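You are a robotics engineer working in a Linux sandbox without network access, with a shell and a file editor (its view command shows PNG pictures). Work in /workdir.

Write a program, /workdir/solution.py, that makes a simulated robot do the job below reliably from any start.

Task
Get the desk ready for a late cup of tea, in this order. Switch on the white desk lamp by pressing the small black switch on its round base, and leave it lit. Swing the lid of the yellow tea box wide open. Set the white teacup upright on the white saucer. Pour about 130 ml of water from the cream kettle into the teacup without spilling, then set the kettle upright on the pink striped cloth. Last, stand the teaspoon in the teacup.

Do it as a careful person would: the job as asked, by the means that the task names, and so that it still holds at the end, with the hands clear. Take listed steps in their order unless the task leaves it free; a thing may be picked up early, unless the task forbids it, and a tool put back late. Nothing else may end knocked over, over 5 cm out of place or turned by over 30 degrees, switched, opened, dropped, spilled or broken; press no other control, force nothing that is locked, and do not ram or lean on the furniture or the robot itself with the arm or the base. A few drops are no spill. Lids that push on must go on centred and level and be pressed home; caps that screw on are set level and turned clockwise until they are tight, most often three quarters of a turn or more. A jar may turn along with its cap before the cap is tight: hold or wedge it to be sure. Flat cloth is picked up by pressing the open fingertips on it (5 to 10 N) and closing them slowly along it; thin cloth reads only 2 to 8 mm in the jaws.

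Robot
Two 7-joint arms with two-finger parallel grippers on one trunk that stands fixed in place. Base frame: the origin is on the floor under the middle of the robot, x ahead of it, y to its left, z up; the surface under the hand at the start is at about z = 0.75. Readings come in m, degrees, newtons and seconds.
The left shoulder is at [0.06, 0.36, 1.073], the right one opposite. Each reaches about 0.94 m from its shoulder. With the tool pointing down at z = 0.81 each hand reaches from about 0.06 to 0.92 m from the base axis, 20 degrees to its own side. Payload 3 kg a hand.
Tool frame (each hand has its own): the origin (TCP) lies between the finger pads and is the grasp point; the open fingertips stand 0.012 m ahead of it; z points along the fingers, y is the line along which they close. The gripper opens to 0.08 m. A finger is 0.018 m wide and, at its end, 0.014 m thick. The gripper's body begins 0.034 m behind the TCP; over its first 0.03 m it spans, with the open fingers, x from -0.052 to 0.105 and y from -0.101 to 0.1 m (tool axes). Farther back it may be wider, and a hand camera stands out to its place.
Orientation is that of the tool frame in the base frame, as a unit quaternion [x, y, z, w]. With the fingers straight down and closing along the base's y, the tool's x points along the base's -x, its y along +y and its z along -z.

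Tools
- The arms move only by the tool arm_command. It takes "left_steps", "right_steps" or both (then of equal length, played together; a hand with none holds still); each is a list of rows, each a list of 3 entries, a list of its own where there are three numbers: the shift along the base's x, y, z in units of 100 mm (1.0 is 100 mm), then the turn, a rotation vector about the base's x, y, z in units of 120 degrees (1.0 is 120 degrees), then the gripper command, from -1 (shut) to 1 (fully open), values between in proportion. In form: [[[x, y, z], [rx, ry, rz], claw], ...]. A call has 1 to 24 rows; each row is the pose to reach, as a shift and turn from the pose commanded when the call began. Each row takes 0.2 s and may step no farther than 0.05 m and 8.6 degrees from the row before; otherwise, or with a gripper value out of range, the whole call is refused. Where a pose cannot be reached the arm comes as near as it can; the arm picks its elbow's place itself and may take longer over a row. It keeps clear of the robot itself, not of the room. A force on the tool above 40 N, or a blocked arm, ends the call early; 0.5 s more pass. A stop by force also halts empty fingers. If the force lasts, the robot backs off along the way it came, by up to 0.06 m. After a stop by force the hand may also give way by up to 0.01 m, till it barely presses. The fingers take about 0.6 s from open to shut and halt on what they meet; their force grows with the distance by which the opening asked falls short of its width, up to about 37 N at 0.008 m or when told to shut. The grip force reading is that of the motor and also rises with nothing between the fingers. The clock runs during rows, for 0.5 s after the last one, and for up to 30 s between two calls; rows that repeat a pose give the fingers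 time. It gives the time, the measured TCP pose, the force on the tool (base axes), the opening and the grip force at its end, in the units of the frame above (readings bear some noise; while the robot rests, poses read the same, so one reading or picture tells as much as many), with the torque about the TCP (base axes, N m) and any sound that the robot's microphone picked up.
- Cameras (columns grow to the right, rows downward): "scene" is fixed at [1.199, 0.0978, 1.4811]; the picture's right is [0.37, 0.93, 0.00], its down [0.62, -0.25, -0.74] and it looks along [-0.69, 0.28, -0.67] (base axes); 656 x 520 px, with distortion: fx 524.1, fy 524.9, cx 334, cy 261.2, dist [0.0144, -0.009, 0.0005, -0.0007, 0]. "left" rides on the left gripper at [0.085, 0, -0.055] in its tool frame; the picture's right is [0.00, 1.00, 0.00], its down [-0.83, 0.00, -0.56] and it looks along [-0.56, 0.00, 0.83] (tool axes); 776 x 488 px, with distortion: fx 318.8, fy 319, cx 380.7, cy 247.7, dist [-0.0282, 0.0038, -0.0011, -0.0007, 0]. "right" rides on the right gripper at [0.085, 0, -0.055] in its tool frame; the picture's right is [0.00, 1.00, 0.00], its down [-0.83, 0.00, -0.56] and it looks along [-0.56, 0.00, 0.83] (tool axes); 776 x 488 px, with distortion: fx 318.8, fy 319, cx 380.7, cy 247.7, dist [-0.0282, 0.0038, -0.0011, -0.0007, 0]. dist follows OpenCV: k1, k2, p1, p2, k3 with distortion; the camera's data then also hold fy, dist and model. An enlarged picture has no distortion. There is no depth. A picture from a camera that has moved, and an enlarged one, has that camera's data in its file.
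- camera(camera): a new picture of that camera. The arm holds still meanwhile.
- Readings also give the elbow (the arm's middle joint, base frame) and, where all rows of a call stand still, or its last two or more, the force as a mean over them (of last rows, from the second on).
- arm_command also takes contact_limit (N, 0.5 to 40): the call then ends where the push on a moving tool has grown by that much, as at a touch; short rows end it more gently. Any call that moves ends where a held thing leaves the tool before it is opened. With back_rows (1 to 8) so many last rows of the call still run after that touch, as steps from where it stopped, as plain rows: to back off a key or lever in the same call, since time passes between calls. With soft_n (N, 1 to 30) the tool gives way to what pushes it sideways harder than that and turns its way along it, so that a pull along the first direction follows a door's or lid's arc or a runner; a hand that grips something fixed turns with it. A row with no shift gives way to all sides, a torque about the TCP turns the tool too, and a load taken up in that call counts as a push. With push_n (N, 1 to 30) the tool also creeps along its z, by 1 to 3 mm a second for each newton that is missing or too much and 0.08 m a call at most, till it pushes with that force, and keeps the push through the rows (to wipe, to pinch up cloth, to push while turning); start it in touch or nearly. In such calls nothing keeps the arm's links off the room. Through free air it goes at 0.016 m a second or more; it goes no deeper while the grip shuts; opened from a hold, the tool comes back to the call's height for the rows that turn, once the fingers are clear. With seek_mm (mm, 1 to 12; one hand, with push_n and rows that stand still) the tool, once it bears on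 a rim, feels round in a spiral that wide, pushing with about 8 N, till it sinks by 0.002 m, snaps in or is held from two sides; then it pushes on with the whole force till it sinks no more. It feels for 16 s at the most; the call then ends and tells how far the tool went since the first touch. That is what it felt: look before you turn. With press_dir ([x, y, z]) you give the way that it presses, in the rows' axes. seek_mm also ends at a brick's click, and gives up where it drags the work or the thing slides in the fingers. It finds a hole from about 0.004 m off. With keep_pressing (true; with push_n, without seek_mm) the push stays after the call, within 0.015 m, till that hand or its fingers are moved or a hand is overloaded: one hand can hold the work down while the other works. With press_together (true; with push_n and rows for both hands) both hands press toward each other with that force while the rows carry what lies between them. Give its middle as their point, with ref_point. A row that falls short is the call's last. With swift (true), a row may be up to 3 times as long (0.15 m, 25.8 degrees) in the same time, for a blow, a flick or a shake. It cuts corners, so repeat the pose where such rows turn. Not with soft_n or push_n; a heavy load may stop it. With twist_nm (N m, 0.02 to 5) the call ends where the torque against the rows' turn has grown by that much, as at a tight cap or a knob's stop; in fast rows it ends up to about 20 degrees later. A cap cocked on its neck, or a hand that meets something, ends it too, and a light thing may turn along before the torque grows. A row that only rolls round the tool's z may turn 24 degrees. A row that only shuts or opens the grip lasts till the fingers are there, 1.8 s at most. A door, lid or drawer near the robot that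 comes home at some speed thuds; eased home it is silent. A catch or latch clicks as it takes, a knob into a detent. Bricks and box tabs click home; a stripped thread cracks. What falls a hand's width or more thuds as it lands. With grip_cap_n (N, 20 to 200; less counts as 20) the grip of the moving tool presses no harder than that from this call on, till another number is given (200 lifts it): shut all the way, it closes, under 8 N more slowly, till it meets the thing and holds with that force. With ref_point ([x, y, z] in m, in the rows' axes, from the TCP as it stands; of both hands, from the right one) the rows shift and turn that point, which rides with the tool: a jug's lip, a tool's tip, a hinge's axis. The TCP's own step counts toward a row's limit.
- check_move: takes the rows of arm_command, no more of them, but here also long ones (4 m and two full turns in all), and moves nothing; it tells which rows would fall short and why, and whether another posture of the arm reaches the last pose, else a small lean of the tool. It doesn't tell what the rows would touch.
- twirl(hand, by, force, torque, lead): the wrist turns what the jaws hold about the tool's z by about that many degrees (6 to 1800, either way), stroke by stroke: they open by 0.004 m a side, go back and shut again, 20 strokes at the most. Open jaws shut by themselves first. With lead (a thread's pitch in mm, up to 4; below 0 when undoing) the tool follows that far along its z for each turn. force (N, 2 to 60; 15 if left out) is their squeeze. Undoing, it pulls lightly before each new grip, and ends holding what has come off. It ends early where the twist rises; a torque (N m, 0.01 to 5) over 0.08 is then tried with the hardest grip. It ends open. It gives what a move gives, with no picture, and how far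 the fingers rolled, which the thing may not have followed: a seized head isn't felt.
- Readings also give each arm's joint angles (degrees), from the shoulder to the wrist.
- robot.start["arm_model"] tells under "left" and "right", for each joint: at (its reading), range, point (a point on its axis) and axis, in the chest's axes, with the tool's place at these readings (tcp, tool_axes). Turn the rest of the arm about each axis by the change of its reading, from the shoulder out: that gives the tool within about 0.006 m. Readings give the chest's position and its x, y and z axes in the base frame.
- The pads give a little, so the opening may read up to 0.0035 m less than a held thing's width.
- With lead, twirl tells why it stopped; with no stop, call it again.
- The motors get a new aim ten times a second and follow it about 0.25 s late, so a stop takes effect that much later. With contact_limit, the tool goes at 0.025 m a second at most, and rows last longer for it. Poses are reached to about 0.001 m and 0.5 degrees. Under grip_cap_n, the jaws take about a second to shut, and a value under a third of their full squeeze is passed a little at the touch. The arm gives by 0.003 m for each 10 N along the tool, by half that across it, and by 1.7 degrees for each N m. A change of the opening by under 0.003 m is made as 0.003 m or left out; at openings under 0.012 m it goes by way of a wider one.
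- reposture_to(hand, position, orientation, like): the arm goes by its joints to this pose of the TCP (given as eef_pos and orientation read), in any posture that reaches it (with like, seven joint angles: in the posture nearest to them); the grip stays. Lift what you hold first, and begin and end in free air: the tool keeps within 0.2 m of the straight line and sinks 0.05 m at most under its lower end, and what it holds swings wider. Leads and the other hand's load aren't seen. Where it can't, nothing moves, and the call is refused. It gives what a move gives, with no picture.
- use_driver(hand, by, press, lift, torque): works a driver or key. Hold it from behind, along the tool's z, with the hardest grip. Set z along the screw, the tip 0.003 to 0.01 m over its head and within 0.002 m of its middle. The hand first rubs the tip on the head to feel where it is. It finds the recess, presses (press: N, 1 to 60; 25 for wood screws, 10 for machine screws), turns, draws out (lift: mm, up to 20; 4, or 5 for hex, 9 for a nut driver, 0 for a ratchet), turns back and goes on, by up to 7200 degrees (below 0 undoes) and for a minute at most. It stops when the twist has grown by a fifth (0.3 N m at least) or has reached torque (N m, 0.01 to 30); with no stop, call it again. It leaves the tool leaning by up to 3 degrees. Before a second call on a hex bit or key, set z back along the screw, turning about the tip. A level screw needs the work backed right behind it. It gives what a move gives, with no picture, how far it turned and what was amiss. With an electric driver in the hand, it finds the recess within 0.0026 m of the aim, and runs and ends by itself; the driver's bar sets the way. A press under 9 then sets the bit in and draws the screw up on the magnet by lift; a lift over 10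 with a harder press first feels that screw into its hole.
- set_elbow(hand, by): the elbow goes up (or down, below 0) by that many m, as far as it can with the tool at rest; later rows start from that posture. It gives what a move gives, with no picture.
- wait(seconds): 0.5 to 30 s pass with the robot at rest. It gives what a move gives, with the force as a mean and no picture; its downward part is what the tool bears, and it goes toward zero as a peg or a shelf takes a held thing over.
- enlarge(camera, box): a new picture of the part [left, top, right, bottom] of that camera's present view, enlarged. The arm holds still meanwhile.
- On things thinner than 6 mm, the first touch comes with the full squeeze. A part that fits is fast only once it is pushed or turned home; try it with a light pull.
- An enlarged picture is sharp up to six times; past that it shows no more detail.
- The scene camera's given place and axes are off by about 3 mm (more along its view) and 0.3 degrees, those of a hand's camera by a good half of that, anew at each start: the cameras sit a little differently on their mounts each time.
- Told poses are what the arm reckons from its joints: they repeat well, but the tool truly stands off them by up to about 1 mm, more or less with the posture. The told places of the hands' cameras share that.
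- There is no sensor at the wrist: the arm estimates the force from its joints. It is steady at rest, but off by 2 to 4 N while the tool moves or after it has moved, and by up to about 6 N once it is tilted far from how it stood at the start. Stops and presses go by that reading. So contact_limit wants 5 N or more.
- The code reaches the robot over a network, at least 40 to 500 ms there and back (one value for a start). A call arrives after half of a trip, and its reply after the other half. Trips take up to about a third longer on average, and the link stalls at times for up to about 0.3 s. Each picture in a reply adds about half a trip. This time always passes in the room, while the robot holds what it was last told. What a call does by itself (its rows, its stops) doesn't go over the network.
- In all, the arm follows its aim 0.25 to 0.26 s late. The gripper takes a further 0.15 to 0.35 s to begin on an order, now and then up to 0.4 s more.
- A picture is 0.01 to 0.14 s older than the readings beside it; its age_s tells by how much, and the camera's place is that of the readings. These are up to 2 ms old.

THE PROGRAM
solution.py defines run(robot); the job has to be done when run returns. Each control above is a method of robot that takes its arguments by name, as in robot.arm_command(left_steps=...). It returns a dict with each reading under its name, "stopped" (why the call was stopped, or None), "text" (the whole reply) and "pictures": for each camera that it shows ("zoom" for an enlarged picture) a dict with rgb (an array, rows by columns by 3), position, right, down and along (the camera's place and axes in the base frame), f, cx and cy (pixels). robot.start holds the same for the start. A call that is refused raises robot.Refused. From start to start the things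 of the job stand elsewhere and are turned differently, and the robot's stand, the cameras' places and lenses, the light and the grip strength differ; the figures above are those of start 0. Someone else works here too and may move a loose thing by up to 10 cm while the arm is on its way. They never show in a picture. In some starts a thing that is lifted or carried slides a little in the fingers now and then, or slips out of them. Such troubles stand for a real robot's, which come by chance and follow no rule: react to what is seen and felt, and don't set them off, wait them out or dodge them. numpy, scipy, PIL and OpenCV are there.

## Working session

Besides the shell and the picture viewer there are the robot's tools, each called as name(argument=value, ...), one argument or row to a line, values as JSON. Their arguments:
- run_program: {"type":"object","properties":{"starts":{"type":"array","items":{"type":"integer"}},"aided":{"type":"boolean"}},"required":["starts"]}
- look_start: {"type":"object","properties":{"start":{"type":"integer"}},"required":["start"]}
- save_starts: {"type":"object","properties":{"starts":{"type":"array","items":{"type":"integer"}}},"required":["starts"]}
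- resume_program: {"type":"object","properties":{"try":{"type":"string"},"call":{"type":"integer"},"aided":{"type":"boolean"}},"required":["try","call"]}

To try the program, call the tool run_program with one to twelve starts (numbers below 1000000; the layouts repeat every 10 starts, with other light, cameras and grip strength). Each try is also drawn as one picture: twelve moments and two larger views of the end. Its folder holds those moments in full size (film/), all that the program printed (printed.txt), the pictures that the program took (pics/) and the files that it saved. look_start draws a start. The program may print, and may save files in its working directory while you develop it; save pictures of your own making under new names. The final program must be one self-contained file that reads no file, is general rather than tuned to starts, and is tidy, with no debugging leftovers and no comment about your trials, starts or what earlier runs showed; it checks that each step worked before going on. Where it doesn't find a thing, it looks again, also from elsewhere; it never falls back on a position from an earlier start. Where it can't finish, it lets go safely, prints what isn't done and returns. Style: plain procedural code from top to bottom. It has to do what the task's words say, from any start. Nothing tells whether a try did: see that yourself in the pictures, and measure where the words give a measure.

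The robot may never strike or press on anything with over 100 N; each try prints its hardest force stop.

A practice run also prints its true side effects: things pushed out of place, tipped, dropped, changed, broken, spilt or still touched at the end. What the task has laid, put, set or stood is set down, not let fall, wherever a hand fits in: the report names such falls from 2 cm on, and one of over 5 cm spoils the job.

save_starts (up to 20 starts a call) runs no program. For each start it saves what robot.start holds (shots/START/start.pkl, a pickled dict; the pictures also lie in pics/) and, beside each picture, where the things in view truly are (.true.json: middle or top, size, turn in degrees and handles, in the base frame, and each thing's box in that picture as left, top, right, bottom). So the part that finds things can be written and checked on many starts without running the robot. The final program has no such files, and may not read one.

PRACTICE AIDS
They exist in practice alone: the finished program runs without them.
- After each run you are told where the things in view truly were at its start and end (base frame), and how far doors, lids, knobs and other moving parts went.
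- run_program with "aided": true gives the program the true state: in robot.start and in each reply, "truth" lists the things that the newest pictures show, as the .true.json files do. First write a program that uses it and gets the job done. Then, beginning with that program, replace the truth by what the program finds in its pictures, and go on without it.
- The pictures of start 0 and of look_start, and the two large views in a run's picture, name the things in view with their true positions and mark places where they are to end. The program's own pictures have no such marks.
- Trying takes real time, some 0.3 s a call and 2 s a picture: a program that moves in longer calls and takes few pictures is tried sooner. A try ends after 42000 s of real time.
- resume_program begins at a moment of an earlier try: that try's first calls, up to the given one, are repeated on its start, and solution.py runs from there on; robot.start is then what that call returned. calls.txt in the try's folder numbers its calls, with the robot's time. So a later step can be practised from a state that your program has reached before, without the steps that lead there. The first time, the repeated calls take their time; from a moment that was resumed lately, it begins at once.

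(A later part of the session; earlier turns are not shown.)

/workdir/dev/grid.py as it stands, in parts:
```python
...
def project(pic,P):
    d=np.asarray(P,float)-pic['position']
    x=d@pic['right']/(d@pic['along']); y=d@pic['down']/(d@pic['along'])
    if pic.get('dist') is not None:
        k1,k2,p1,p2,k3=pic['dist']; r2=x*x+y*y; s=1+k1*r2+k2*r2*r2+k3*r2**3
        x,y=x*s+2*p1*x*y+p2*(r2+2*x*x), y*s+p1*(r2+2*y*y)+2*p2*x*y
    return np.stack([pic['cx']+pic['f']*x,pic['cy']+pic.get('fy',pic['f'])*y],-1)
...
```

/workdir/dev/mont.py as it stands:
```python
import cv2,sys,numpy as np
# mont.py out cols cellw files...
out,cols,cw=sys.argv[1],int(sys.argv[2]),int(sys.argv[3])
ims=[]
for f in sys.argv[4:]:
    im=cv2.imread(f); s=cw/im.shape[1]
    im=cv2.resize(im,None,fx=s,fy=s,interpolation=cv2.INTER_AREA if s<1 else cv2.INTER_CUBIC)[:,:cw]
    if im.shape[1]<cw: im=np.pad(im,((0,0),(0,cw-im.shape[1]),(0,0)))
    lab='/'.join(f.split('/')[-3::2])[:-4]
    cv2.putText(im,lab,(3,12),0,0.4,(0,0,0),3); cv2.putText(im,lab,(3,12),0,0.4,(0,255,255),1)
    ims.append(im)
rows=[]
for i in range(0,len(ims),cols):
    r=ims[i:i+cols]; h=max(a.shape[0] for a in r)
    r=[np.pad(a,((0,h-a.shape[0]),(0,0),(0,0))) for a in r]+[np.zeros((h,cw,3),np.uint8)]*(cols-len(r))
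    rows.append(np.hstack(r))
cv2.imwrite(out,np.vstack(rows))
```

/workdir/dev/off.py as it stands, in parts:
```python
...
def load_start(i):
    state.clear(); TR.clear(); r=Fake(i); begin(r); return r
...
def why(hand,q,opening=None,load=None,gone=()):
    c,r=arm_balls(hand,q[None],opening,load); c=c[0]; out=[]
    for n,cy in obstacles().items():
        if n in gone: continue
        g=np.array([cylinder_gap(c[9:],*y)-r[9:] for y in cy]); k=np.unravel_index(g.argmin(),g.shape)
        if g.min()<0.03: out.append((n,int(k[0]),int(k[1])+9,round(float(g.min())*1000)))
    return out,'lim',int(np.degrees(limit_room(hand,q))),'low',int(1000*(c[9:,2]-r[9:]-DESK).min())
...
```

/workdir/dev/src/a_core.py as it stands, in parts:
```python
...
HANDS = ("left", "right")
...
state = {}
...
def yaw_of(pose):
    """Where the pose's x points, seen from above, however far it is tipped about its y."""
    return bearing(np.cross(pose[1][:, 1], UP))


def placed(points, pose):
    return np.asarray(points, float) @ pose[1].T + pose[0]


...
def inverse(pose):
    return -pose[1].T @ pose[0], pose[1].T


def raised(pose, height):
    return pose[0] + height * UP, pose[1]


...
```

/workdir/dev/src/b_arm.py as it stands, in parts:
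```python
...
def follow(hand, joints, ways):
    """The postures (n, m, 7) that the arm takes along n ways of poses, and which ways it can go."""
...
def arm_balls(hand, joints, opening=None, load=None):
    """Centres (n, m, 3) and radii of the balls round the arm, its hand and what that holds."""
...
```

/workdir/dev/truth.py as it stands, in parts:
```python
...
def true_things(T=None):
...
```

```bash
cd /workdir
for s in 10 11 13 14 15 16 17 18 19; do echo == $s; grep -v "joints allow a turn about the tool's z of: \[[-0-9., ]*\]\"\] F" runs/028_start$s/printed.txt | grep -v "load \|after\|lit?" | sed 's/"\(right\|left\) joints allow[^"]*", //; s/the force on the tool changed by as much as was asked; the commanded pose now lies on the row.s line, as far along as the tool got/touch/' | cut -c1-200; done
```

```text
== 10
  [8 s, 12 real] switch_on_lamp
  plan get at the lamp left ease 0.84 cost 0.43
      ['heard: click', "stopped in row 14 (left hand): touch"] F [2.1 2.6 4.2] off [ 1.  -1.  17.4]
  [38 s, 56 real] open_tea_box
  plan get at the box left ease 0.27 cost 0.49
  [65 s, 87 real] lid {'centre': [0.58, 0.48, 0.83], 'now': 108.1} {'centre': [0.552, 0.452, 0.774], 'yaw': -45.0, 'tilt': 0, 'foot_top_z': [0.75, 0.799]}
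  [70 s, 95 real] set_cup_on_saucer
  plan get at the cup left ease 1.00 cost 0.28
  plan carry the cup to the saucer left ease 1.00 cost 0.22
      ["stopped in row 10 (left hand): touch"] F [0.7 0.3 0.5] off [ 0.5 -0.6  8.2]
  [112 s, 153 real] pour_and_rest
  plan get at the kettle left ease 1.00 cost 0.73
  plan bring the kettle to the cup left ease 1.00 cost 0.49
  plan bring the kettle to the cloth left ease 1.00 cost 0.05
      ["stopped in row 12 (left hand): touch"] F [ 1.2  2.3 -9.4] off [-0.8 -0.4 11.2]
  [187 s, 362 real] stand_spoon_in_cup
  plan get at the spoon left ease 0.40 cost 0.56
      ['the left forearm leant on something, up to 24 N'] F [ 0.2 -0.7  0.2] off [1.1 1.8 2.2]
      ['the left forearm leant on something, up to 22 N', "stopped in row 13 (left hand): touch"] F [1.1 0.2 0.8] off [-1.  -0.   4.3]
  plan bring the spoon to the cup left ease 0.80 cost 0.25
  [232 s, 454 real] spoon {'centre': [0.589, 0.239, 0.812], 'yaw': 60.0, 'tilt': 45, 'foot_top_z': [0.757, 0.867]} {'centre': [0.597, 0.276, 0.787], 'yaw': 141.0, 'tilt': 0, 'foot_top_z': [0.756, 0.81
== 11
  [8 s, 14 real] switch_on_lamp
  plan get at the lamp right ease 0.84 cost 0.44
      ['heard: click', "stopped in row 15 (right hand): touch"] F [2.2 0.2 2.5] off [ 0.6  1.2 17.4]
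  [38 s, 53 real] open_tea_box
  plan get at the box left ease 1.00 cost 0.19
  [69 s, 88 real] lid {'centre': [0.698, -0.17, 0.829], 'now': 110.9} {'centre': [0.658, -0.17, 0.774], 'yaw': -90.0, 'tilt': 0, 'foot_top_z': [0.75, 0.799]}
  [77 s, 98 real] set_cup_on_saucer
  plan get at the cup right ease 1.00 cost 0.25
  plan carry the cup to the saucer right ease 1.00 cost 0.19
      ["stopped in row 9 (right hand): touch"] F [-1.1 -1.5  0.1] off [ 0.2 -0.1  7.8]
  [123 s, 164 real] pour_and_rest
  plan get at the kettle left ease 1.00 cost 0.15
  plan get at the kettle right ease 0.98 cost 0.55
  plan bring the kettle to the cup right ease 0.86 cost 0.21
  plan bring the kettle to the cloth right ease 0.86 cost 0.08
      ["stopped in row 12 (right hand): touch"] F [-2.3 -1.2 -7.4] off [ 0.7 -0.1 10.4]
  [243 s, 431 real] stand_spoon_in_cup
  plan get at the spoon right ease 0.30 cost 0.22
      ["stopped in row 14 (right hand): touch"] F [-0.3 -0.7  0.2] off [-0.3  0.1  4.4]
      ["stopped in row 8 (right hand): touch"] F [-0.4 -0.8 -0.7] off [ 0.2 -0.5  4.7]
  plan get at the spoon right ease 0.59 cost 0.44
      ["stopped in row 12 (right hand): touch"] F [-0.7 -1.4  0.9] off [0.  0.2 4.3]
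  plan bring the spoon to the cup right ease 0.80 cost 0.32
  [359 s, 564 real] spoon {'centre': [0.602, -0.353, 0.812], 'yaw': 156.0, 'tilt': 45, 'foot_top_z': [0.758, 0.867]} {'centre': [0.571, -0.352, 0.787], 'yaw': -88.0, 'tilt': 0, 'foot_top_z': [0.756, 0
== 13
  [6 s, 9 real] switch_on_lamp
  plan get at the lamp right ease 0.84 cost 0.55
      ['heard: click', "stopped in row 16 (right hand): touch"] F [-2.4  0.1  5.9] off [ 1.6 -0.8 16.1]
  [32 s, 48 real] open_tea_box
  plan get at the box left ease 1.00 cost 0.23
  [59 s, 79 real] lid {'centre': [0.749, -0.17, 0.829], 'now': 111.7} {'centre': [0.707, -0.17, 0.774], 'yaw': -90.0, 'tilt': 0, 'foot_top_z': [0.75, 0.799]}
  [66 s, 88 real] set_cup_on_saucer
  plan get at the cup right ease 0.72 cost 0.57
  plan carry the cup to the saucer right ease 0.74 cost 0.41
      ["stopped in row 9 (right hand): touch"] F [ 0.2 -0.1 -1. ] off [0.4 0.2 8.3]
  [112 s, 150 real] pour_and_rest
  plan get at the kettle right ease 0.80 cost 0.50
  plan bring the kettle to the cup right ease 1.00 cost 0.39
  plan bring the kettle to the cloth right ease 1.00 cost 0.12
      ["stopped in row 15 (right hand): touch"] F [-0.5  1.5 -7.7] off [ 0.1 -0.1  7.6]
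  [178 s, 341 real] stand_spoon_in_cup
  plan get at the spoon right ease 0.57 cost 0.43
      ["stopped in row 12 (right hand): touch"] F [-1.1 -0.5 -0.6] off [ 0.1 -0.1  4.4]
      ["stopped in row 9 (right hand): touch"] F [-1.1 -0.2  0.2] off [-0.3  0.3  4.9]
  plan get at the spoon right ease 0.64 cost 0.64
      ["stopped in row 13 (right hand): touch"] F [-0.8 -0.7  0.1] off [0.5 0.5 4.4]
  plan bring the spoon to the cup right ease 0.60 cost 0.27
  [276 s, 463 real] spoon {'centre': [0.615, -0.37, 0.81], 'yaw': 80.0, 'tilt': 44, 'foot_top_z': [0.756, 0.865]} {'centre': [0.631, -0.333, 0.787], 'yaw': 30.0, 'tilt': 0, 'foot_top_z': [0.756, 0.818
== 14
  [9 s, 13 real] switch_on_lamp
  plan get at the lamp right ease 0.83 cost 0.44
      ['heard: click', "stopped in row 13 (right hand): touch"] F [-0.2 -0.1  3.1] off [ 0.3  0.1 18.6]
  [34 s, 50 real] open_tea_box
  plan get at the box left ease 1.00 cost 0.18
  [63 s, 82 real] lid {'centre': [0.698, -0.12, 0.829], 'now': 113.4} {'centre': [0.656, -0.12, 0.774], 'yaw': -90.0, 'tilt': 0, 'foot_top_z': [0.75, 0.799]}
  [69 s, 91 real] set_cup_on_saucer
  plan get at the cup right ease 1.00 cost 0.49
  plan carry the cup to the saucer right ease 1.00 cost 0.42
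      ["stopped in row 9 (right hand): touch"] F [0.2 1.1 0.2] off [0.  0.7 7.9]
  [110 s, 154 real] pour_and_rest
  plan get at the kettle right ease 0.98 cost 0.79
  plan bring the kettle to the cup right ease 0.73 cost 0.30
  plan bring the kettle to the cloth right ease 0.74 cost 0.07
      ["stopped in row 12 (right hand): touch"] F [ -3.6   1.2 -10.8] off [-0.2  0.8  9.3]
  [178 s, 356 real] stand_spoon_in_cup
  plan get at the spoon right ease 0.21 cost 0.33
      ["stopped in row 12 (right hand): touch"] F [-1.2  1.4  0.8] off [0.1 0.2 5.1]
      ["stopped in row 8 (right hand): touch"] F [-1.6  0.3  0.4] off [0.5 0.5 4.7]
  plan get at the spoon left ease 0.62 cost 0.60
FAILED the left arm could not change its posture (it found no way there; nothing moved)
== 15
  [7 s, 12 real] switch_on_lamp
  plan get at the lamp left ease 0.84 cost 0.43
      ['heard: click', "stopped in row 13 (left hand): touch"] F [-1.5  0.5  4.4] off [ 1.4 -0.9 18.5]
  [34 s, 51 real] open_tea_box
  plan get at the box left ease 1.00 cost 0.20
  [59 s, 81 real] lid {'centre': [0.579, 0.48, 0.829], 'now': 112.8} {'centre': [0.549, 0.45, 0.774], 'yaw': -45.0, 'tilt': 0, 'foot_top_z': [0.75, 0.799]}
  [64 s, 89 real] set_cup_on_saucer
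  plan get at the cup left ease 0.51 cost 0.65
  plan carry the cup to the saucer left ease 0.52 cost 0.51
      ["stopped in row 9 (left hand): touch"] F [ 0.  -0.5 -1.1] off [0.8 0.3 8.8]
  [113 s, 157 real] pour_and_rest
  plan get at the kettle left ease 0.80 cost 0.76
  plan bring the kettle to the cup left ease 1.00 cost 0.47
  plan bring the kettle to the cloth left ease 1.00 cost 0.14
      ["stopped in row 11 (left hand): touch"] F [-2.4  1.  -6.2] off [-0.   0.  13.2]
  [186 s, 348 real] stand_spoon_in_cup
  plan get at the spoon left ease 0.66 cost 0.55
      ["stopped in row 13 (left hand): touch"] F [0.  0.4 0.2] off [ 0.4 -0.6  5.3]
  plan bring the spoon to the cup left ease 0.80 cost 0.24
  [227 s, 399 real] spoon {'centre': [0.58, 0.253, 0.812], 'yaw': 34.0, 'tilt': 45, 'foot_top_z': [0.758, 0.866]} {'centre': [0.617, 0.262, 0.787], 'yaw': -47.0, 'tilt': 0, 'foot_top_z': [0.756, 0.818
== 16
  [10 s, 16 real] switch_on_lamp
  plan get at the lamp right ease 0.83 cost 0.44
      ['heard: click', "stopped in row 15 (right hand): touch"] F [ 1.4 -2.7  4.4] off [ 0.6  0.2 17.6]
  [39 s, 54 real] open_tea_box
  plan get at the box left ease 0.99 cost 0.34
  [72 s, 85 real] lid {'centre': [0.66, -0.121, 0.808], 'now': 16.4} {'centre': [0.659, -0.121, 0.774], 'yaw': -88.0, 'tilt': 0, 'foot_top_z': [0.75, 0.799]}
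FAILED the lid is open by 16 degrees only
  [84 s, 97 real] set_cup_on_saucer
  plan get at the cup right ease 0.67 cost 0.39
  plan carry the cup to the saucer right ease 0.68 cost 0.33
      ["stopped in row 10 (right hand): touch"] F [ 0.2 -0.9  1.3] off [ 0.3 -0.   7.8]
  [131 s, 165 real] pour_and_rest
  plan get at the kettle right ease 0.80 cost 0.43
  plan bring the kettle to the cup right ease 1.00 cost 0.30
  plan bring the kettle to the cloth right ease 1.00 cost 0.04
      ["stopped in row 12 (right hand): touch"] F [-0.4 -2.3 -7.9] off [ 0.3  0.2 10.7]
  [207 s, 378 real] stand_spoon_in_cup
  plan get at the spoon right ease 0.76 cost 0.55
      ["stopped in row 14 (right hand): touch"] F [0.4 0.  0.5] off [0.3 0.5 4.2]
  plan bring the spoon to the cup right ease 0.80 cost 0.25
  [250 s, 431 real] spoon {'centre': [0.539, -0.277, 0.812], 'yaw': -22.0, 'tilt': 45, 'foot_top_z': [0.758, 0.867]} {'centre': [0.568, -0.303, 0.787], 'yaw': -103.0, 'tilt': 0, 'foot_top_z': [0.756, 
== 17
  [8 s, 10 real] switch_on_lamp
  plan get at the lamp right ease 0.83 cost 0.44
      ['heard: click', "stopped in row 14 (right hand): touch"] F [ 3.1 -0.6  3.1] off [ 0.7  0.6 18.2]
  [34 s, 49 real] open_tea_box
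  plan get at the box left ease 1.00 cost 0.19
  [63 s, 84 real] lid {'centre': [0.698, -0.12, 0.829], 'now': 112.2} {'centre': [0.657, -0.12, 0.774], 'yaw': -90.0, 'tilt': 0, 'foot_top_z': [0.75, 0.799]}
  [71 s, 93 real] set_cup_on_saucer
  plan get at the cup right ease 1.00 cost 0.37
FAILED the fingers missed the cup
  [98 s, 130 real] pour_and_rest
  plan get at the kettle left ease 0.71 cost 0.17
FAILED the left arm could not change its posture (it found no way there; nothing moved)
  [122 s, 171 real] stand_spoon_in_cup
FAILED no way to get at the spoon
== 18
  [9 s, 12 real] switch_on_lamp
  plan get at the lamp right ease 0.92 cost 0.56
      ['heard: click', "stopped in row 15 (right hand): touch"] F [2.6 1.6 6.8] off [ 0.6  1.  16.6]
  [42 s, 56 real] open_tea_box
  plan get at the box left ease 0.47 cost 0.49
  [72 s, 88 real] lid {'centre': [0.699, -0.07, 0.83], 'now': 108.2} {'centre': [0.66, -0.071, 0.774], 'yaw': -90.0, 'tilt': 0, 'foot_top_z': [0.75, 0.799]}
  [80 s, 98 real] set_cup_on_saucer
  plan get at the cup right ease 1.00 cost 0.28
  plan carry the cup to the saucer right ease 1.00 cost 0.19
      ["stopped in row 9 (right hand): touch"] F [-0.4  0.7  0. ] off [0.3 0.4 8. ]
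  [129 s, 165 real] pour_and_rest
  plan get at the kettle right ease 1.00 cost 0.53
  plan bring the kettle to the cup right ease 1.00 cost 0.25
  plan bring the kettle to the cloth right ease 1.00 cost 0.06
      ["stopped in row 12 (right hand): touch"] F [ 2.5  2.2 -8.6] off [-0.1  0.7 11.2]
  [208 s, 359 real] stand_spoon_in_cup
  plan get at the spoon right ease 1.00 cost 0.39
      ["stopped in row 13 (right hand): touch"] F [ 0.3 -0.6 -1. ] off [-0.3 -0.1  4. ]
  plan bring the spoon to the cup right ease 0.80 cost 0.30
  [251 s, 410 real] spoon {'centre': [0.602, -0.246, 0.811], 'yaw': 170.0, 'tilt': 44, 'foot_top_z': [0.757, 0.865]} {'centre': [0.583, -0.24, 0.787], 'yaw': 1.0, 'tilt': 0, 'foot_top_z': [0.756, 0.81
== 19
  [10 s, 16 real] switch_on_lamp
  plan get at the lamp right ease 0.83 cost 0.44
      ['heard: click', "stopped in row 14 (right hand): touch"] F [2.3 3.6 2.1] off [ 0.6  0.3 18. ]
  [39 s, 55 real] open_tea_box
  plan get at the box left ease 1.00 cost 0.18
  [67 s, 87 real] lid {'centre': [0.698, -0.12, 0.829], 'now': 111.6} {'centre': [0.657, -0.12, 0.774], 'yaw': -90.0, 'tilt': 0, 'foot_top_z': [0.75, 0.799]}
  [73 s, 96 real] set_cup_on_saucer
  plan get at the cup right ease 0.79 cost 0.33
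  plan carry the cup to the saucer right ease 0.79 cost 0.25
      ["stopped in row 9 (right hand): touch"] F [ 2.3  0.4 -0.4] off [0.6 0.6 8.2]
  [114 s, 161 real] pour_and_rest
  plan get at the kettle right ease 0.80 cost 0.43
  plan bring the kettle to the cup right ease 1.00 cost 0.29
  plan bring the kettle to the cloth right ease 1.00 cost 0.04
      ["stopped in row 12 (right hand): touch"] F [ 4.1  2.2 -8.6] off [ 0.   0.3 10.9]
  [182 s, 361 real] stand_spoon_in_cup
FAILED no way to get at the spoon
```

```bash
cd /workdir; cat runs/028_start17/calls.txt | cut -c1-260 | sed -n 40,100p; echo; grep -n "refus\|Refus" runs/028_start14/calls.txt | cut -c1-400; cat runs/028_start16/calls.txt | cut -c1-200 | sed -n 22,48p
```

```text
40 80.3 s arm_command
41 82.5 s reposture_to
42 83.7 s reposture_to
43 83.8 s camera
44 87.6 s arm_command
45 89.4 s arm_command
46 91.2 s arm_command
47 94.5 s arm_command
48 95.6 s reposture_to
49 98.1 s reposture_to
50 98.2 s camera
51 98.5 s camera
52 98.7 s camera
53 109.0 s arm_command
54 112.0 s reposture_to
55 113.5 s reposture_to
56 114.9 s reposture_to
57 116.8 s reposture_to
58 119.8 s reposture_to
59 122.5 s reposture_to
60 122.6 s camera
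61 122.8 s camera
62 123.0 s camera
63 129.1 s camera
64 129.3 s camera
65 129.5 s camera

22 40.9 s camera
23 44.7 s arm_command
24 48.0 s reposture_to
25 51.1 s reposture_to
26 52.5 s reposture_to
27 52.9 s camera
28 56.8 s arm_command
29 59.0 s arm_command
30 64.7 s arm_command
31 69.9 s arm_command
32 72.5 s arm_command
33 72.8 s camera
34 74.6 s reposture_to
35 77.6 s reposture_to
36 81.0 s reposture_to
37 83.5 s reposture_to
38 83.8 s camera
39 84.3 s camera
40 84.8 s camera
41 94.5 s arm_command
42 96.7 s reposture_to
43 98.9 s reposture_to
44 99.2 s camera
45 103.2 s arm_command
46 105.3 s arm_command
47 107.1 s arm_command
48 107.4 s camera
```

View /workdir/runs/028_start10/film.png

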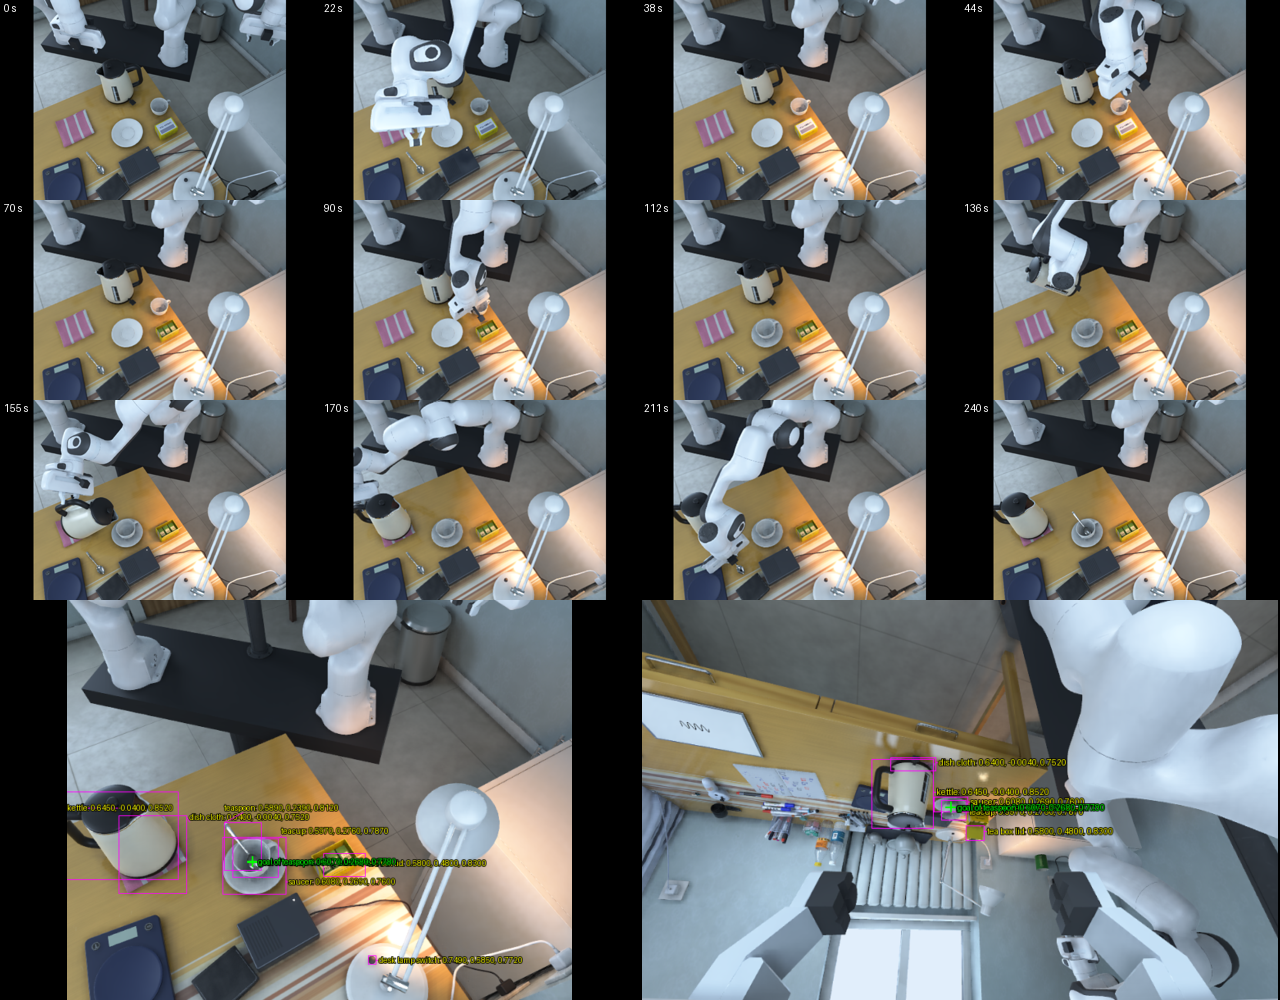

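```bash
cd /workdir; cat > /tmp/a.py <<'E'
import pickle,glob,sys
import numpy as np
np.set_printoptions(precision=3,suppress=True)
def load(run):
    D=pickle.load(open(f'/workdir/runs/{run}/dump.pkl','rb')); P=[p for p in sorted(glob.glob(f'/workdir/runs/{run}/pics/*.png')) if 'zoom' not in p and '/000_' not in p]
    return D,P
D,P=load('028_start17')
for d,p in zip(D,P): print(p[-14:],d['tag'],d['truth']['teacup']['centre'])
D,P=load('028_start10')
for d,p in list(zip(D,P))[-18:]: print(p[-14:],d['tag'],d['truth']['kettle']['centre'],d['truth']['kettle']['yaw'],np.degrees(d['arms']['left']['q']).round())
E
python3 /tmp/a.py; python3 dev/mont.py a.png 3 430 runs/028_start17/pics/0[45]*_right.png runs/028_start16/pics/0[23]*_left.png; ls runs/028_start17/pics/0[45]*_right.png runs/028_start16/pics/0[23]*_left.png
```

```text
/006_scene.png home [0.382, -0.112, 0.781]
s/007_left.png home [0.382, -0.112, 0.781]
/008_right.png home [0.382, -0.112, 0.781]
/013_right.png close lamp [0.382, -0.112, 0.781]
/015_scene.png lit? [0.382, -0.112, 0.781]
/020_scene.png lit? [0.382, -0.112, 0.781]
/023_scene.png lit? [0.382, -0.112, 0.781]
/024_scene.png home [0.382, -0.112, 0.781]
s/025_left.png home [0.382, -0.112, 0.781]
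/026_right.png home [0.382, -0.112, 0.781]
s/032_left.png close box [0.382, -0.112, 0.781]
s/042_left.png lid angle [0.382, -0.112, 0.781]
/047_scene.png home [0.382, -0.112, 0.781]
s/048_left.png home [0.382, -0.112, 0.781]
/049_right.png home [0.382, -0.112, 0.781]
/054_right.png close cup [0.382, -0.112, 0.781]
/063_scene.png home [0.305, -0.108, 0.781]
s/064_left.png home [0.305, -0.108, 0.781]
/065_right.png home [0.305, -0.108, 0.781]
/080_scene.png home [0.305, -0.108, 0.781]
s/081_left.png home [0.305, -0.108, 0.781]
/082_right.png home [0.305, -0.108, 0.781]
/083_scene.png home [0.305, -0.108, 0.781]
s/084_left.png home [0.305, -0.108, 0.781]
/085_right.png home [0.305, -0.108, 0.781]
/105_scene.png pour [0.636, 0.102, 0.915] -74.0 [ -33.   31.   72.  124. -114.   61.   -3.]
s/108_left.png load kettle [0.636, 0.1, 0.955] -75.0 [ -34.   27.   75.  122. -107.   61.  -11.]
/109_scene.png survey cloth [0.636, 0.1, 0.955] -75.0 [ -34.   27.   75.  122. -107.   61.  -11.]
s/111_left.png load kettle [0.628, 0.073, 0.947] -75.0 [ -28.   29.   72.  120. -107.   65.  -10.]
/112_scene.png survey cloth [0.628, 0.073, 0.947] -74.0 [ -28.   29.   72.  120. -107.   65.  -10.]
s/120_left.png close kettle [0.646, -0.026, 0.852] -76.0 [  29.   64.   47.   74. -111.  103.  -50.]
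/127_scene.png home [0.646, -0.026, 0.852] -76.0 [-52. -46.  -8. 130.   7.  97. -96.]
s/128_left.png home [0.646, -0.026, 0.852] -76.0 [-52. -46.  -8. 130.   7.  97. -96.]
/129_right.png home [0.646, -0.026, 0.852] -76.0 [-52. -46.  -8. 130.   7.  97. -96.]
s/137_left.png close spoon [0.646, -0.026, 0.852] -76.0 [21. 50. -7. 79.  6. 52. 72.]
s/144_left.png load spoon [0.645, -0.04, 0.852] -72.0 [21. 56. -6. 76.  7. 48. 72.]
/145_scene.png survey cup [0.645, -0.04, 0.852] -72.0 [21. 56. -6. 76.  7. 48. 72.]
s/147_left.png load spoon [0.645, -0.04, 0.852] -72.0 [ -8.  29.   7. 107.  43.  86.  38.]
s/148_left.png close cup [0.645, -0.04, 0.852] -72.0 [ -8.  29.   7. 107.  43.  86.  38.]
s/154_left.png spoon stands [0.645, -0.04, 0.852] -72.0 [ -9.  35.   5. 100.  38.  84.  36.]
/158_scene.png home [0.645, -0.04, 0.852] -72.0 [-52. -46.  -7. 130.   7.  97. -96.]
s/159_left.png home [0.645, -0.04, 0.852] -72.0 [-52. -46.  -7. 130.   7.  97. -96.]
/160_right.png home [0.645, -0.04, 0.852] -72.0 [-52. -46.  -7. 130.   7.  97. -96.]
runs/028_start16/pics/026_left.png
runs/028_start16/pics/033_left.png
runs/028_start17/pics/049_right.png
runs/028_start17/pics/054_right.png
```

```bash
cd /workdir; ls runs/028_start16/pics | grep png | head -24 | tr '\n' ' '; python3 dev/mont.py a.png 2 640 runs/028_start17/pics/054_right.png runs/028_start17/pics/063_scene.png runs/028_start16/pics/033_left.png runs/028_start16/pics/04[2-5]_left.png; ls view | tail -3
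cat > /tmp/b.py <<'E'
exec(open('/workdir/dev/off.py').read())
load_start(10)
D=pickle.load(open('/workdir/runs/028_start10/dump.pkl','rb'))
d=[x for x in D if x['tag']=='close spoon'][0]; e=[x for x in D if x['tag']=='load spoon'][0]
state['things'].update(true_things(d['truth']))
for q in (d['arms']['left']['q'],e['arms']['left']['q']): print(np.degrees(q),why('left',q,0.024))
tr,ab=follow('left',e['arms']['left']['q'][None],[[e['arms']['left']['pose'],raised(e['arms']['left']['pose'],-0.015)]])
q=tr[0,-1]; print(why('left',q,0.024)); c,r=arm_balls('left',q[None]); K=state['things']['kettle']; print(K[0],np.degrees(yaw_of(K)))
for i in range(9,29): print(i,(1000*placed(c[0,i],inverse(K))).round(),r[i])
E
python3 /tmp/b.py
```

```text
000_left.png 000_right.png 000_scene.png 006_scene.png 007_left.png 008_right.png 014_right.png 015_scene.png 020_scene.png 024_scene.png 025_scene.png 026_left.png 027_right.png 033_left.png 042_left.png 049_scene.png 050_left.png 051_right.png 056_right.png 061_right.png 062_scene.png 063_right.png 067_right.png 068_right.png m2.png
scenes_a.png
scenes_b.png
[21.2 50.  -6.7 78.6  6.5 51.7 71.8] ([('kettle', 2, 49, 14)], 'lim', 47, 'low', 70)
[21.1 56.  -6.4 76.5  6.9 48.3 71.8] ([('kettle', 1, 49, 7)], 'lim', 43, 'low', 14)
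([('kettle', 0, 49, 6)], 'lim', 41, 'low', 0)
[0.639 0.004 0.752] -76.0
9 [-369. -309.  449.] 0.062
10 [-366. -246.  439.] 0.062
11 [-365. -184.  425.] 0.06
12 [-331. -205.  422.] 0.06
13 [-298. -226.  418.] 0.06
14 [-264. -247.  414.] 0.06
15 [-260. -185.  425.] 0.062
16 [-253. -115.  423.] 0.062
17 [-233.  -76.  382.] 0.062
18 [-243.  -30.  348.] 0.055
19 [-262.   21.  314.] 0.04
20 [-264.   63.  280.] 0.036
21 [-249.   92.  249.] 0.04
22 [-221.  115.  219.] 0.058
23 [-181.   95.  219.] 0.055
24 [-149.   79.  219.] 0.055
25 [-134.  122.  228.] 0.05
26 [-114.  160.  258.] 0.053
27 [-114.  160.  208.] 0.052
28 [-115.  159.  153.] 0.052
```

View /workdir/view/a.png

```text
The path /workdir/view/a.png does not exist. Please provide a valid path.
```

```bash
cd /workdir; cat dev/mont.py; ls runs/028_start10/film; ls -t view | head -3; ls -la a.png 2>/dev/null
```

```text
import cv2,sys,numpy as np
# mont.py out cols cellw files...
out,cols,cw=sys.argv[1],int(sys.argv[2]),int(sys.argv[3])
ims=[]
for f in sys.argv[4:]:
    im=cv2.imread(f); s=cw/im.shape[1]
    im=cv2.resize(im,None,fx=s,fy=s,interpolation=cv2.INTER_AREA if s<1 else cv2.INTER_CUBIC)[:,:cw]
    if im.shape[1]<cw: im=np.pad(im,((0,0),(0,cw-im.shape[1]),(0,0)))
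    lab='/'.join(f.split('/')[-3::2])[:-4]
    cv2.putText(im,lab,(3,12),0,0.4,(0,0,0),3); cv2.putText(im,lab,(3,12),0,0.4,(0,255,255),1)
    ims.append(im)
rows=[]
for i in range(0,len(ims),cols):
    r=ims[i:i+cols]; h=max(a.shape[0] for a in r)
    r=[np.pad(a,((0,h-a.shape[0]),(0,0),(0,0))) for a in r]+[np.zeros((h,cw,3),np.uint8)]*(cols-len(r))
    rows.append(np.hstack(r))
cv2.imwrite(out,np.vstack(rows))
00_0s.png
01_22s.png
02_38s.png
03_44s.png
04_70s.png
05_90s.png
06_112s.png
07_136s.png
08_155s.png
09_170s.png
10_211s.png
11_240s.png
m.png
m2.png
scenes_b.png
-rw-r--r-- 1 agent agent 1403580 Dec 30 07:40 a.png
```

```bash
cd /workdir; rm a.png; python3 dev/mont.py view/a.png 3 520 runs/028_start17/pics/054_right.png runs/028_start16/pics/033_left.png runs/028_start16/pics/042_left.png runs/028_start10/film/10_211s.png runs/028_start10/pics/145_scene.png runs/028_start10/pics/144_left.png
```

```text
(no output)
```

View /workdir/view/a.png

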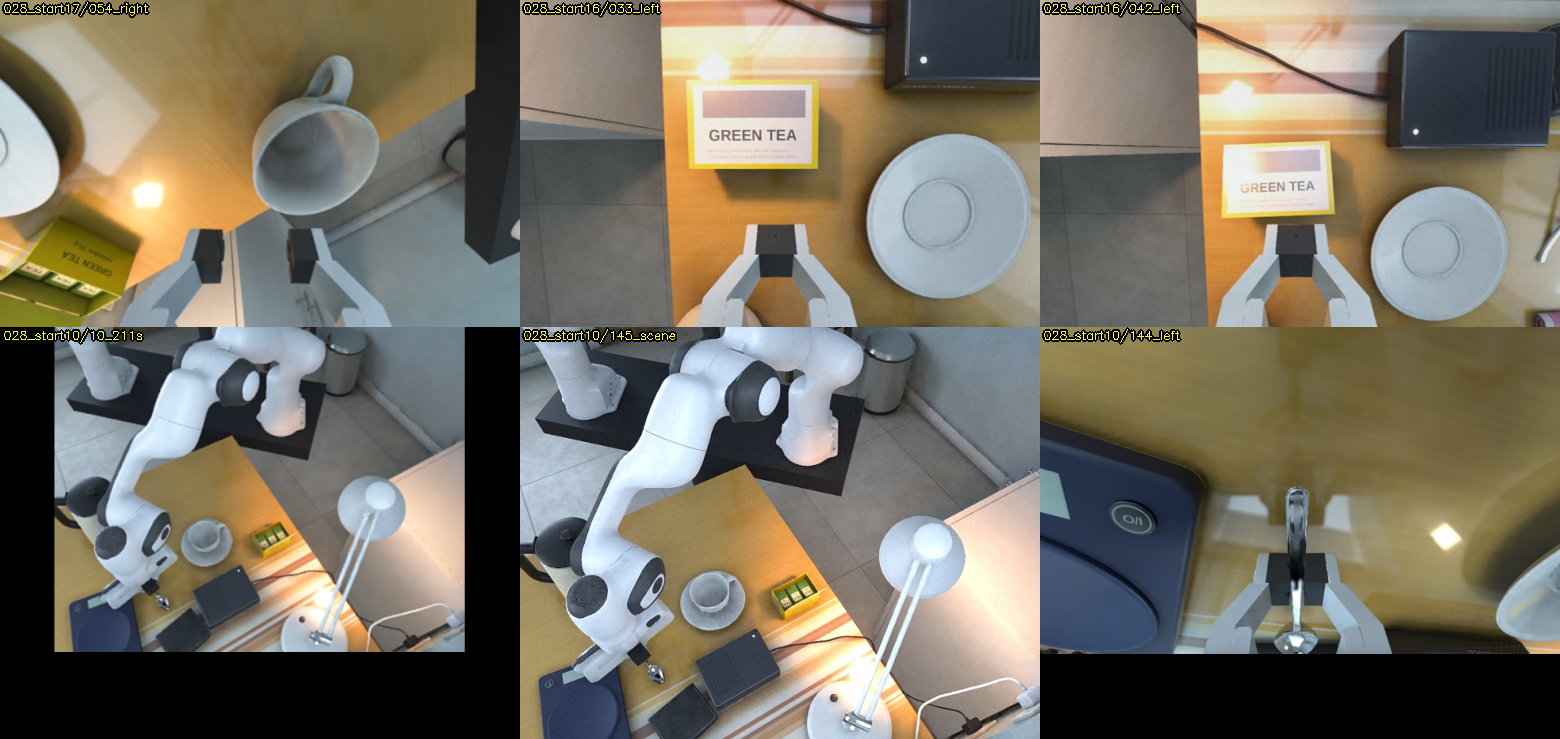

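```bash
cd /workdir; cat dev/ovl.py; cat dev/grid.py; cat >> /tmp/b.py <<'E'
for i in range(29,len(r)): print(i,(1000*placed(c[0,i],inverse(K))).round(),r[i])
E
python3 /tmp/b.py | tail -26; cat runs/028_start10/pics/145_scene.json
```

```text
import sys,pickle,json,glob
exec(open('dev/src/a_core.py').read()); exec(open('dev/src/b_arm.py').read())
sys.path.insert(0,'dev'); from grid import load,project
st=pickle.load(open('shots/2/start.pkl','rb')); learn_arms(st)
L=[e for e in json.load(open('runs/008_start2/log.json')) if e['tag']=='pic']
items=[(load(f),{e['h']:e['q'] for e in L[2*i:2*i+2]}) for i,f in enumerate(sorted(glob.glob('runs/008_start2/pics/*scene.png'))[1:])][:2]
for i in (0,4,7,11):
    s=pickle.load(open(f'shots/{i}/start.pkl','rb')); items.append((s['pictures']['scene'],{h:s[h+'_joint angles'] for h in HANDS}))
ims=[]
for pic,qs in items:
    im=pic['rgb'][:,:,::-1].copy()
    for h in HANDS:
        c,r=arm_balls(h,np.radians(qs[h])[None])
        for cc,rr in zip(c[0],r):
            d=(cc-pic['position'])@pic['along']
            if d>0.1: cv2.circle(im,tuple(int(x) for x in project(pic,cc)),int(pic['f']*rr/d),(0,0,255),1)
    ims.append(im)
cv2.imwrite('view/m.png',np.vstack([np.hstack(ims[:3]),np.hstack(ims[3:])]))
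import cv2,json,numpy as np
def load(f):
    p=json.load(open(f[:-4]+'.json')); p={k:(np.array(v) if isinstance(v,list) else v) for k,v in p.items()}
    p['rgb']=cv2.imread(f)[:,:,::-1].copy(); return p
def project(pic,P):
    d=np.asarray(P,float)-pic['position']
    x=d@pic['right']/(d@pic['along']); y=d@pic['down']/(d@pic['along'])
    if pic.get('dist') is not None:
        k1,k2,p1,p2,k3=pic['dist']; r2=x*x+y*y; s=1+k1*r2+k2*r2*r2+k3*r2**3
        x,y=x*s+2*p1*x*y+p2*(r2+2*x*x), y*s+p1*(r2+2*y*y)+2*p2*x*y
    return np.stack([pic['cx']+pic['f']*x,pic['cy']+pic.get('fy',pic['f'])*y],-1)
def rect(pic,o,u,v,ur,vr,res,step):
    us=np.arange(ur[0],ur[1],res); vs=np.arange(vr[1],vr[0],-res)
    P=np.asarray(o)+us[None,:,None]*np.asarray(u,float)+vs[:,None,None]*np.asarray(v,float)
    q=project(pic,P).astype(np.float32)
    im=cv2.remap(pic['rgb'][:,:,::-1].copy(),q[...,0],q[...,1],cv2.INTER_LINEAR)
    ov=im.copy()
    for a in np.arange(np.ceil(ur[0]/step)*step,ur[1],step):
        x=int(round((a-ur[0])/res)); cv2.line(ov,(x,0),(x,len(vs)),(0,0,255),1); cv2.putText(im,'%d'%round(a*1000),(x+2,len(vs)-4),0,0.35,(0,255,255),1); cv2.putText(ov,'%d'%round(a*1000),(x+2,len(vs)-4),0,0.35,(0,255,255),1)
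    for a in np.arange(np.ceil(vr[0]/step)*step,vr[1],step):
        y=int(round((vr[1]-a)/res)); cv2.line(ov,(0,y),(len(us),y),(0,0,255),1); cv2.putText(im,'%d'%round(a*1000),(2,y-2),0,0.35,(0,255,255),1); cv2.putText(ov,'%d'%round(a*1000),(2,y-2),0,0.35,(0,255,255),1)
    return cv2.addWeighted(im,0.65,ov,0.35,0)
29 [-62. 212.  83.] 0.034
30 [-83. 191.  83.] 0.034
31 [-104.  170.   83.] 0.034
32 [-125.  148.   83.] 0.034
33 [-147.  127.   84.] 0.034
34 [-168.  106.   84.] 0.034
35 [-53. 220.  58.] 0.017
36 [-71. 203.  58.] 0.017
37 [-89. 185.  58.] 0.017
38 [-106.  168.   58.] 0.017
39 [-124.  150.   58.] 0.017
40 [-141.  133.   58.] 0.017
41 [-159.  115.   59.] 0.017
42 [-177.   97.   59.] 0.017
43 [-71. 203. 139.] 0.037
44 [-158.  116.  140.] 0.037
45 [-135.  192.   63.] 0.019
46 [-135.  192.   86.] 0.019
47 [-148.  180.   63.] 0.019
48 [-148.  180.   86.] 0.019
49 [-50.  94.  75.] 0.025
50 [-76. 120.  91.] 0.016
51 [-82. 192.   9.] 0.011
52 [-75. 199.  31.] 0.013
53 [-148.  125.   10.] 0.011
54 [-155.  119.   32.] 0.013
{"position": [0.9744, 0.5471, 1.723], "right": [-0.2621, 0.965, 0.0], "down": [0.8152, 0.2214, -0.5352], "along": [-0.5165, -0.1403, -0.8447], "f": 557.0, "cx": 334.0, "cy": 261.2, "fy": 557.7, "dist": [0.0144, -0.009, 0.0005, -0.0007, 0], "model": "radial", "age_s": 0.032}
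```

```bash
cd /workdir; cat > dev/ovl.py <<'E'
exec(open('/workdir/dev/off.py').read())
from grid import load,project
def run_pics(run):
    D=pickle.load(open(f'/workdir/runs/{run}/dump.pkl','rb')); P=[p for p in sorted(glob.glob(f'/workdir/runs/{run}/pics/*.png')) if 'zoom' not in p and '/000_' not in p]
    return list(zip(D,P))
ims=[]
for run,n in (('028_start10','145'),('028_start10','105'),('027_start2','134'),('027_start2','100'),('028_start15','015'),('028_start19','015')):
    load_start(int(run.split('start')[1]))
    d,p=[(d,p) for d,p in run_pics(run) if p.endswith(n+'_scene.png')][0]; pic=load(p); im=pic['rgb'][:,:,::-1].copy()
    for h in HANDS:
        c,r=arm_balls(h,d['arms'][h]['q'][None],d['arms'][h]['width'])
        for cc,rr in zip(c[0][9:],r[9:]):
            z=(cc-pic['position'])@pic['along']
            if z>0.1: cv2.circle(im,tuple(int(x) for x in project(pic,cc)),int(pic['f']*rr/z),(0,0,255),1)
    ims.append(im)
cv2.imwrite('view/a.png',np.vstack([np.hstack(ims[:3]),np.hstack(ims[3:])]))
E
python3 dev/ovl.py
```

```text
(no output)
```

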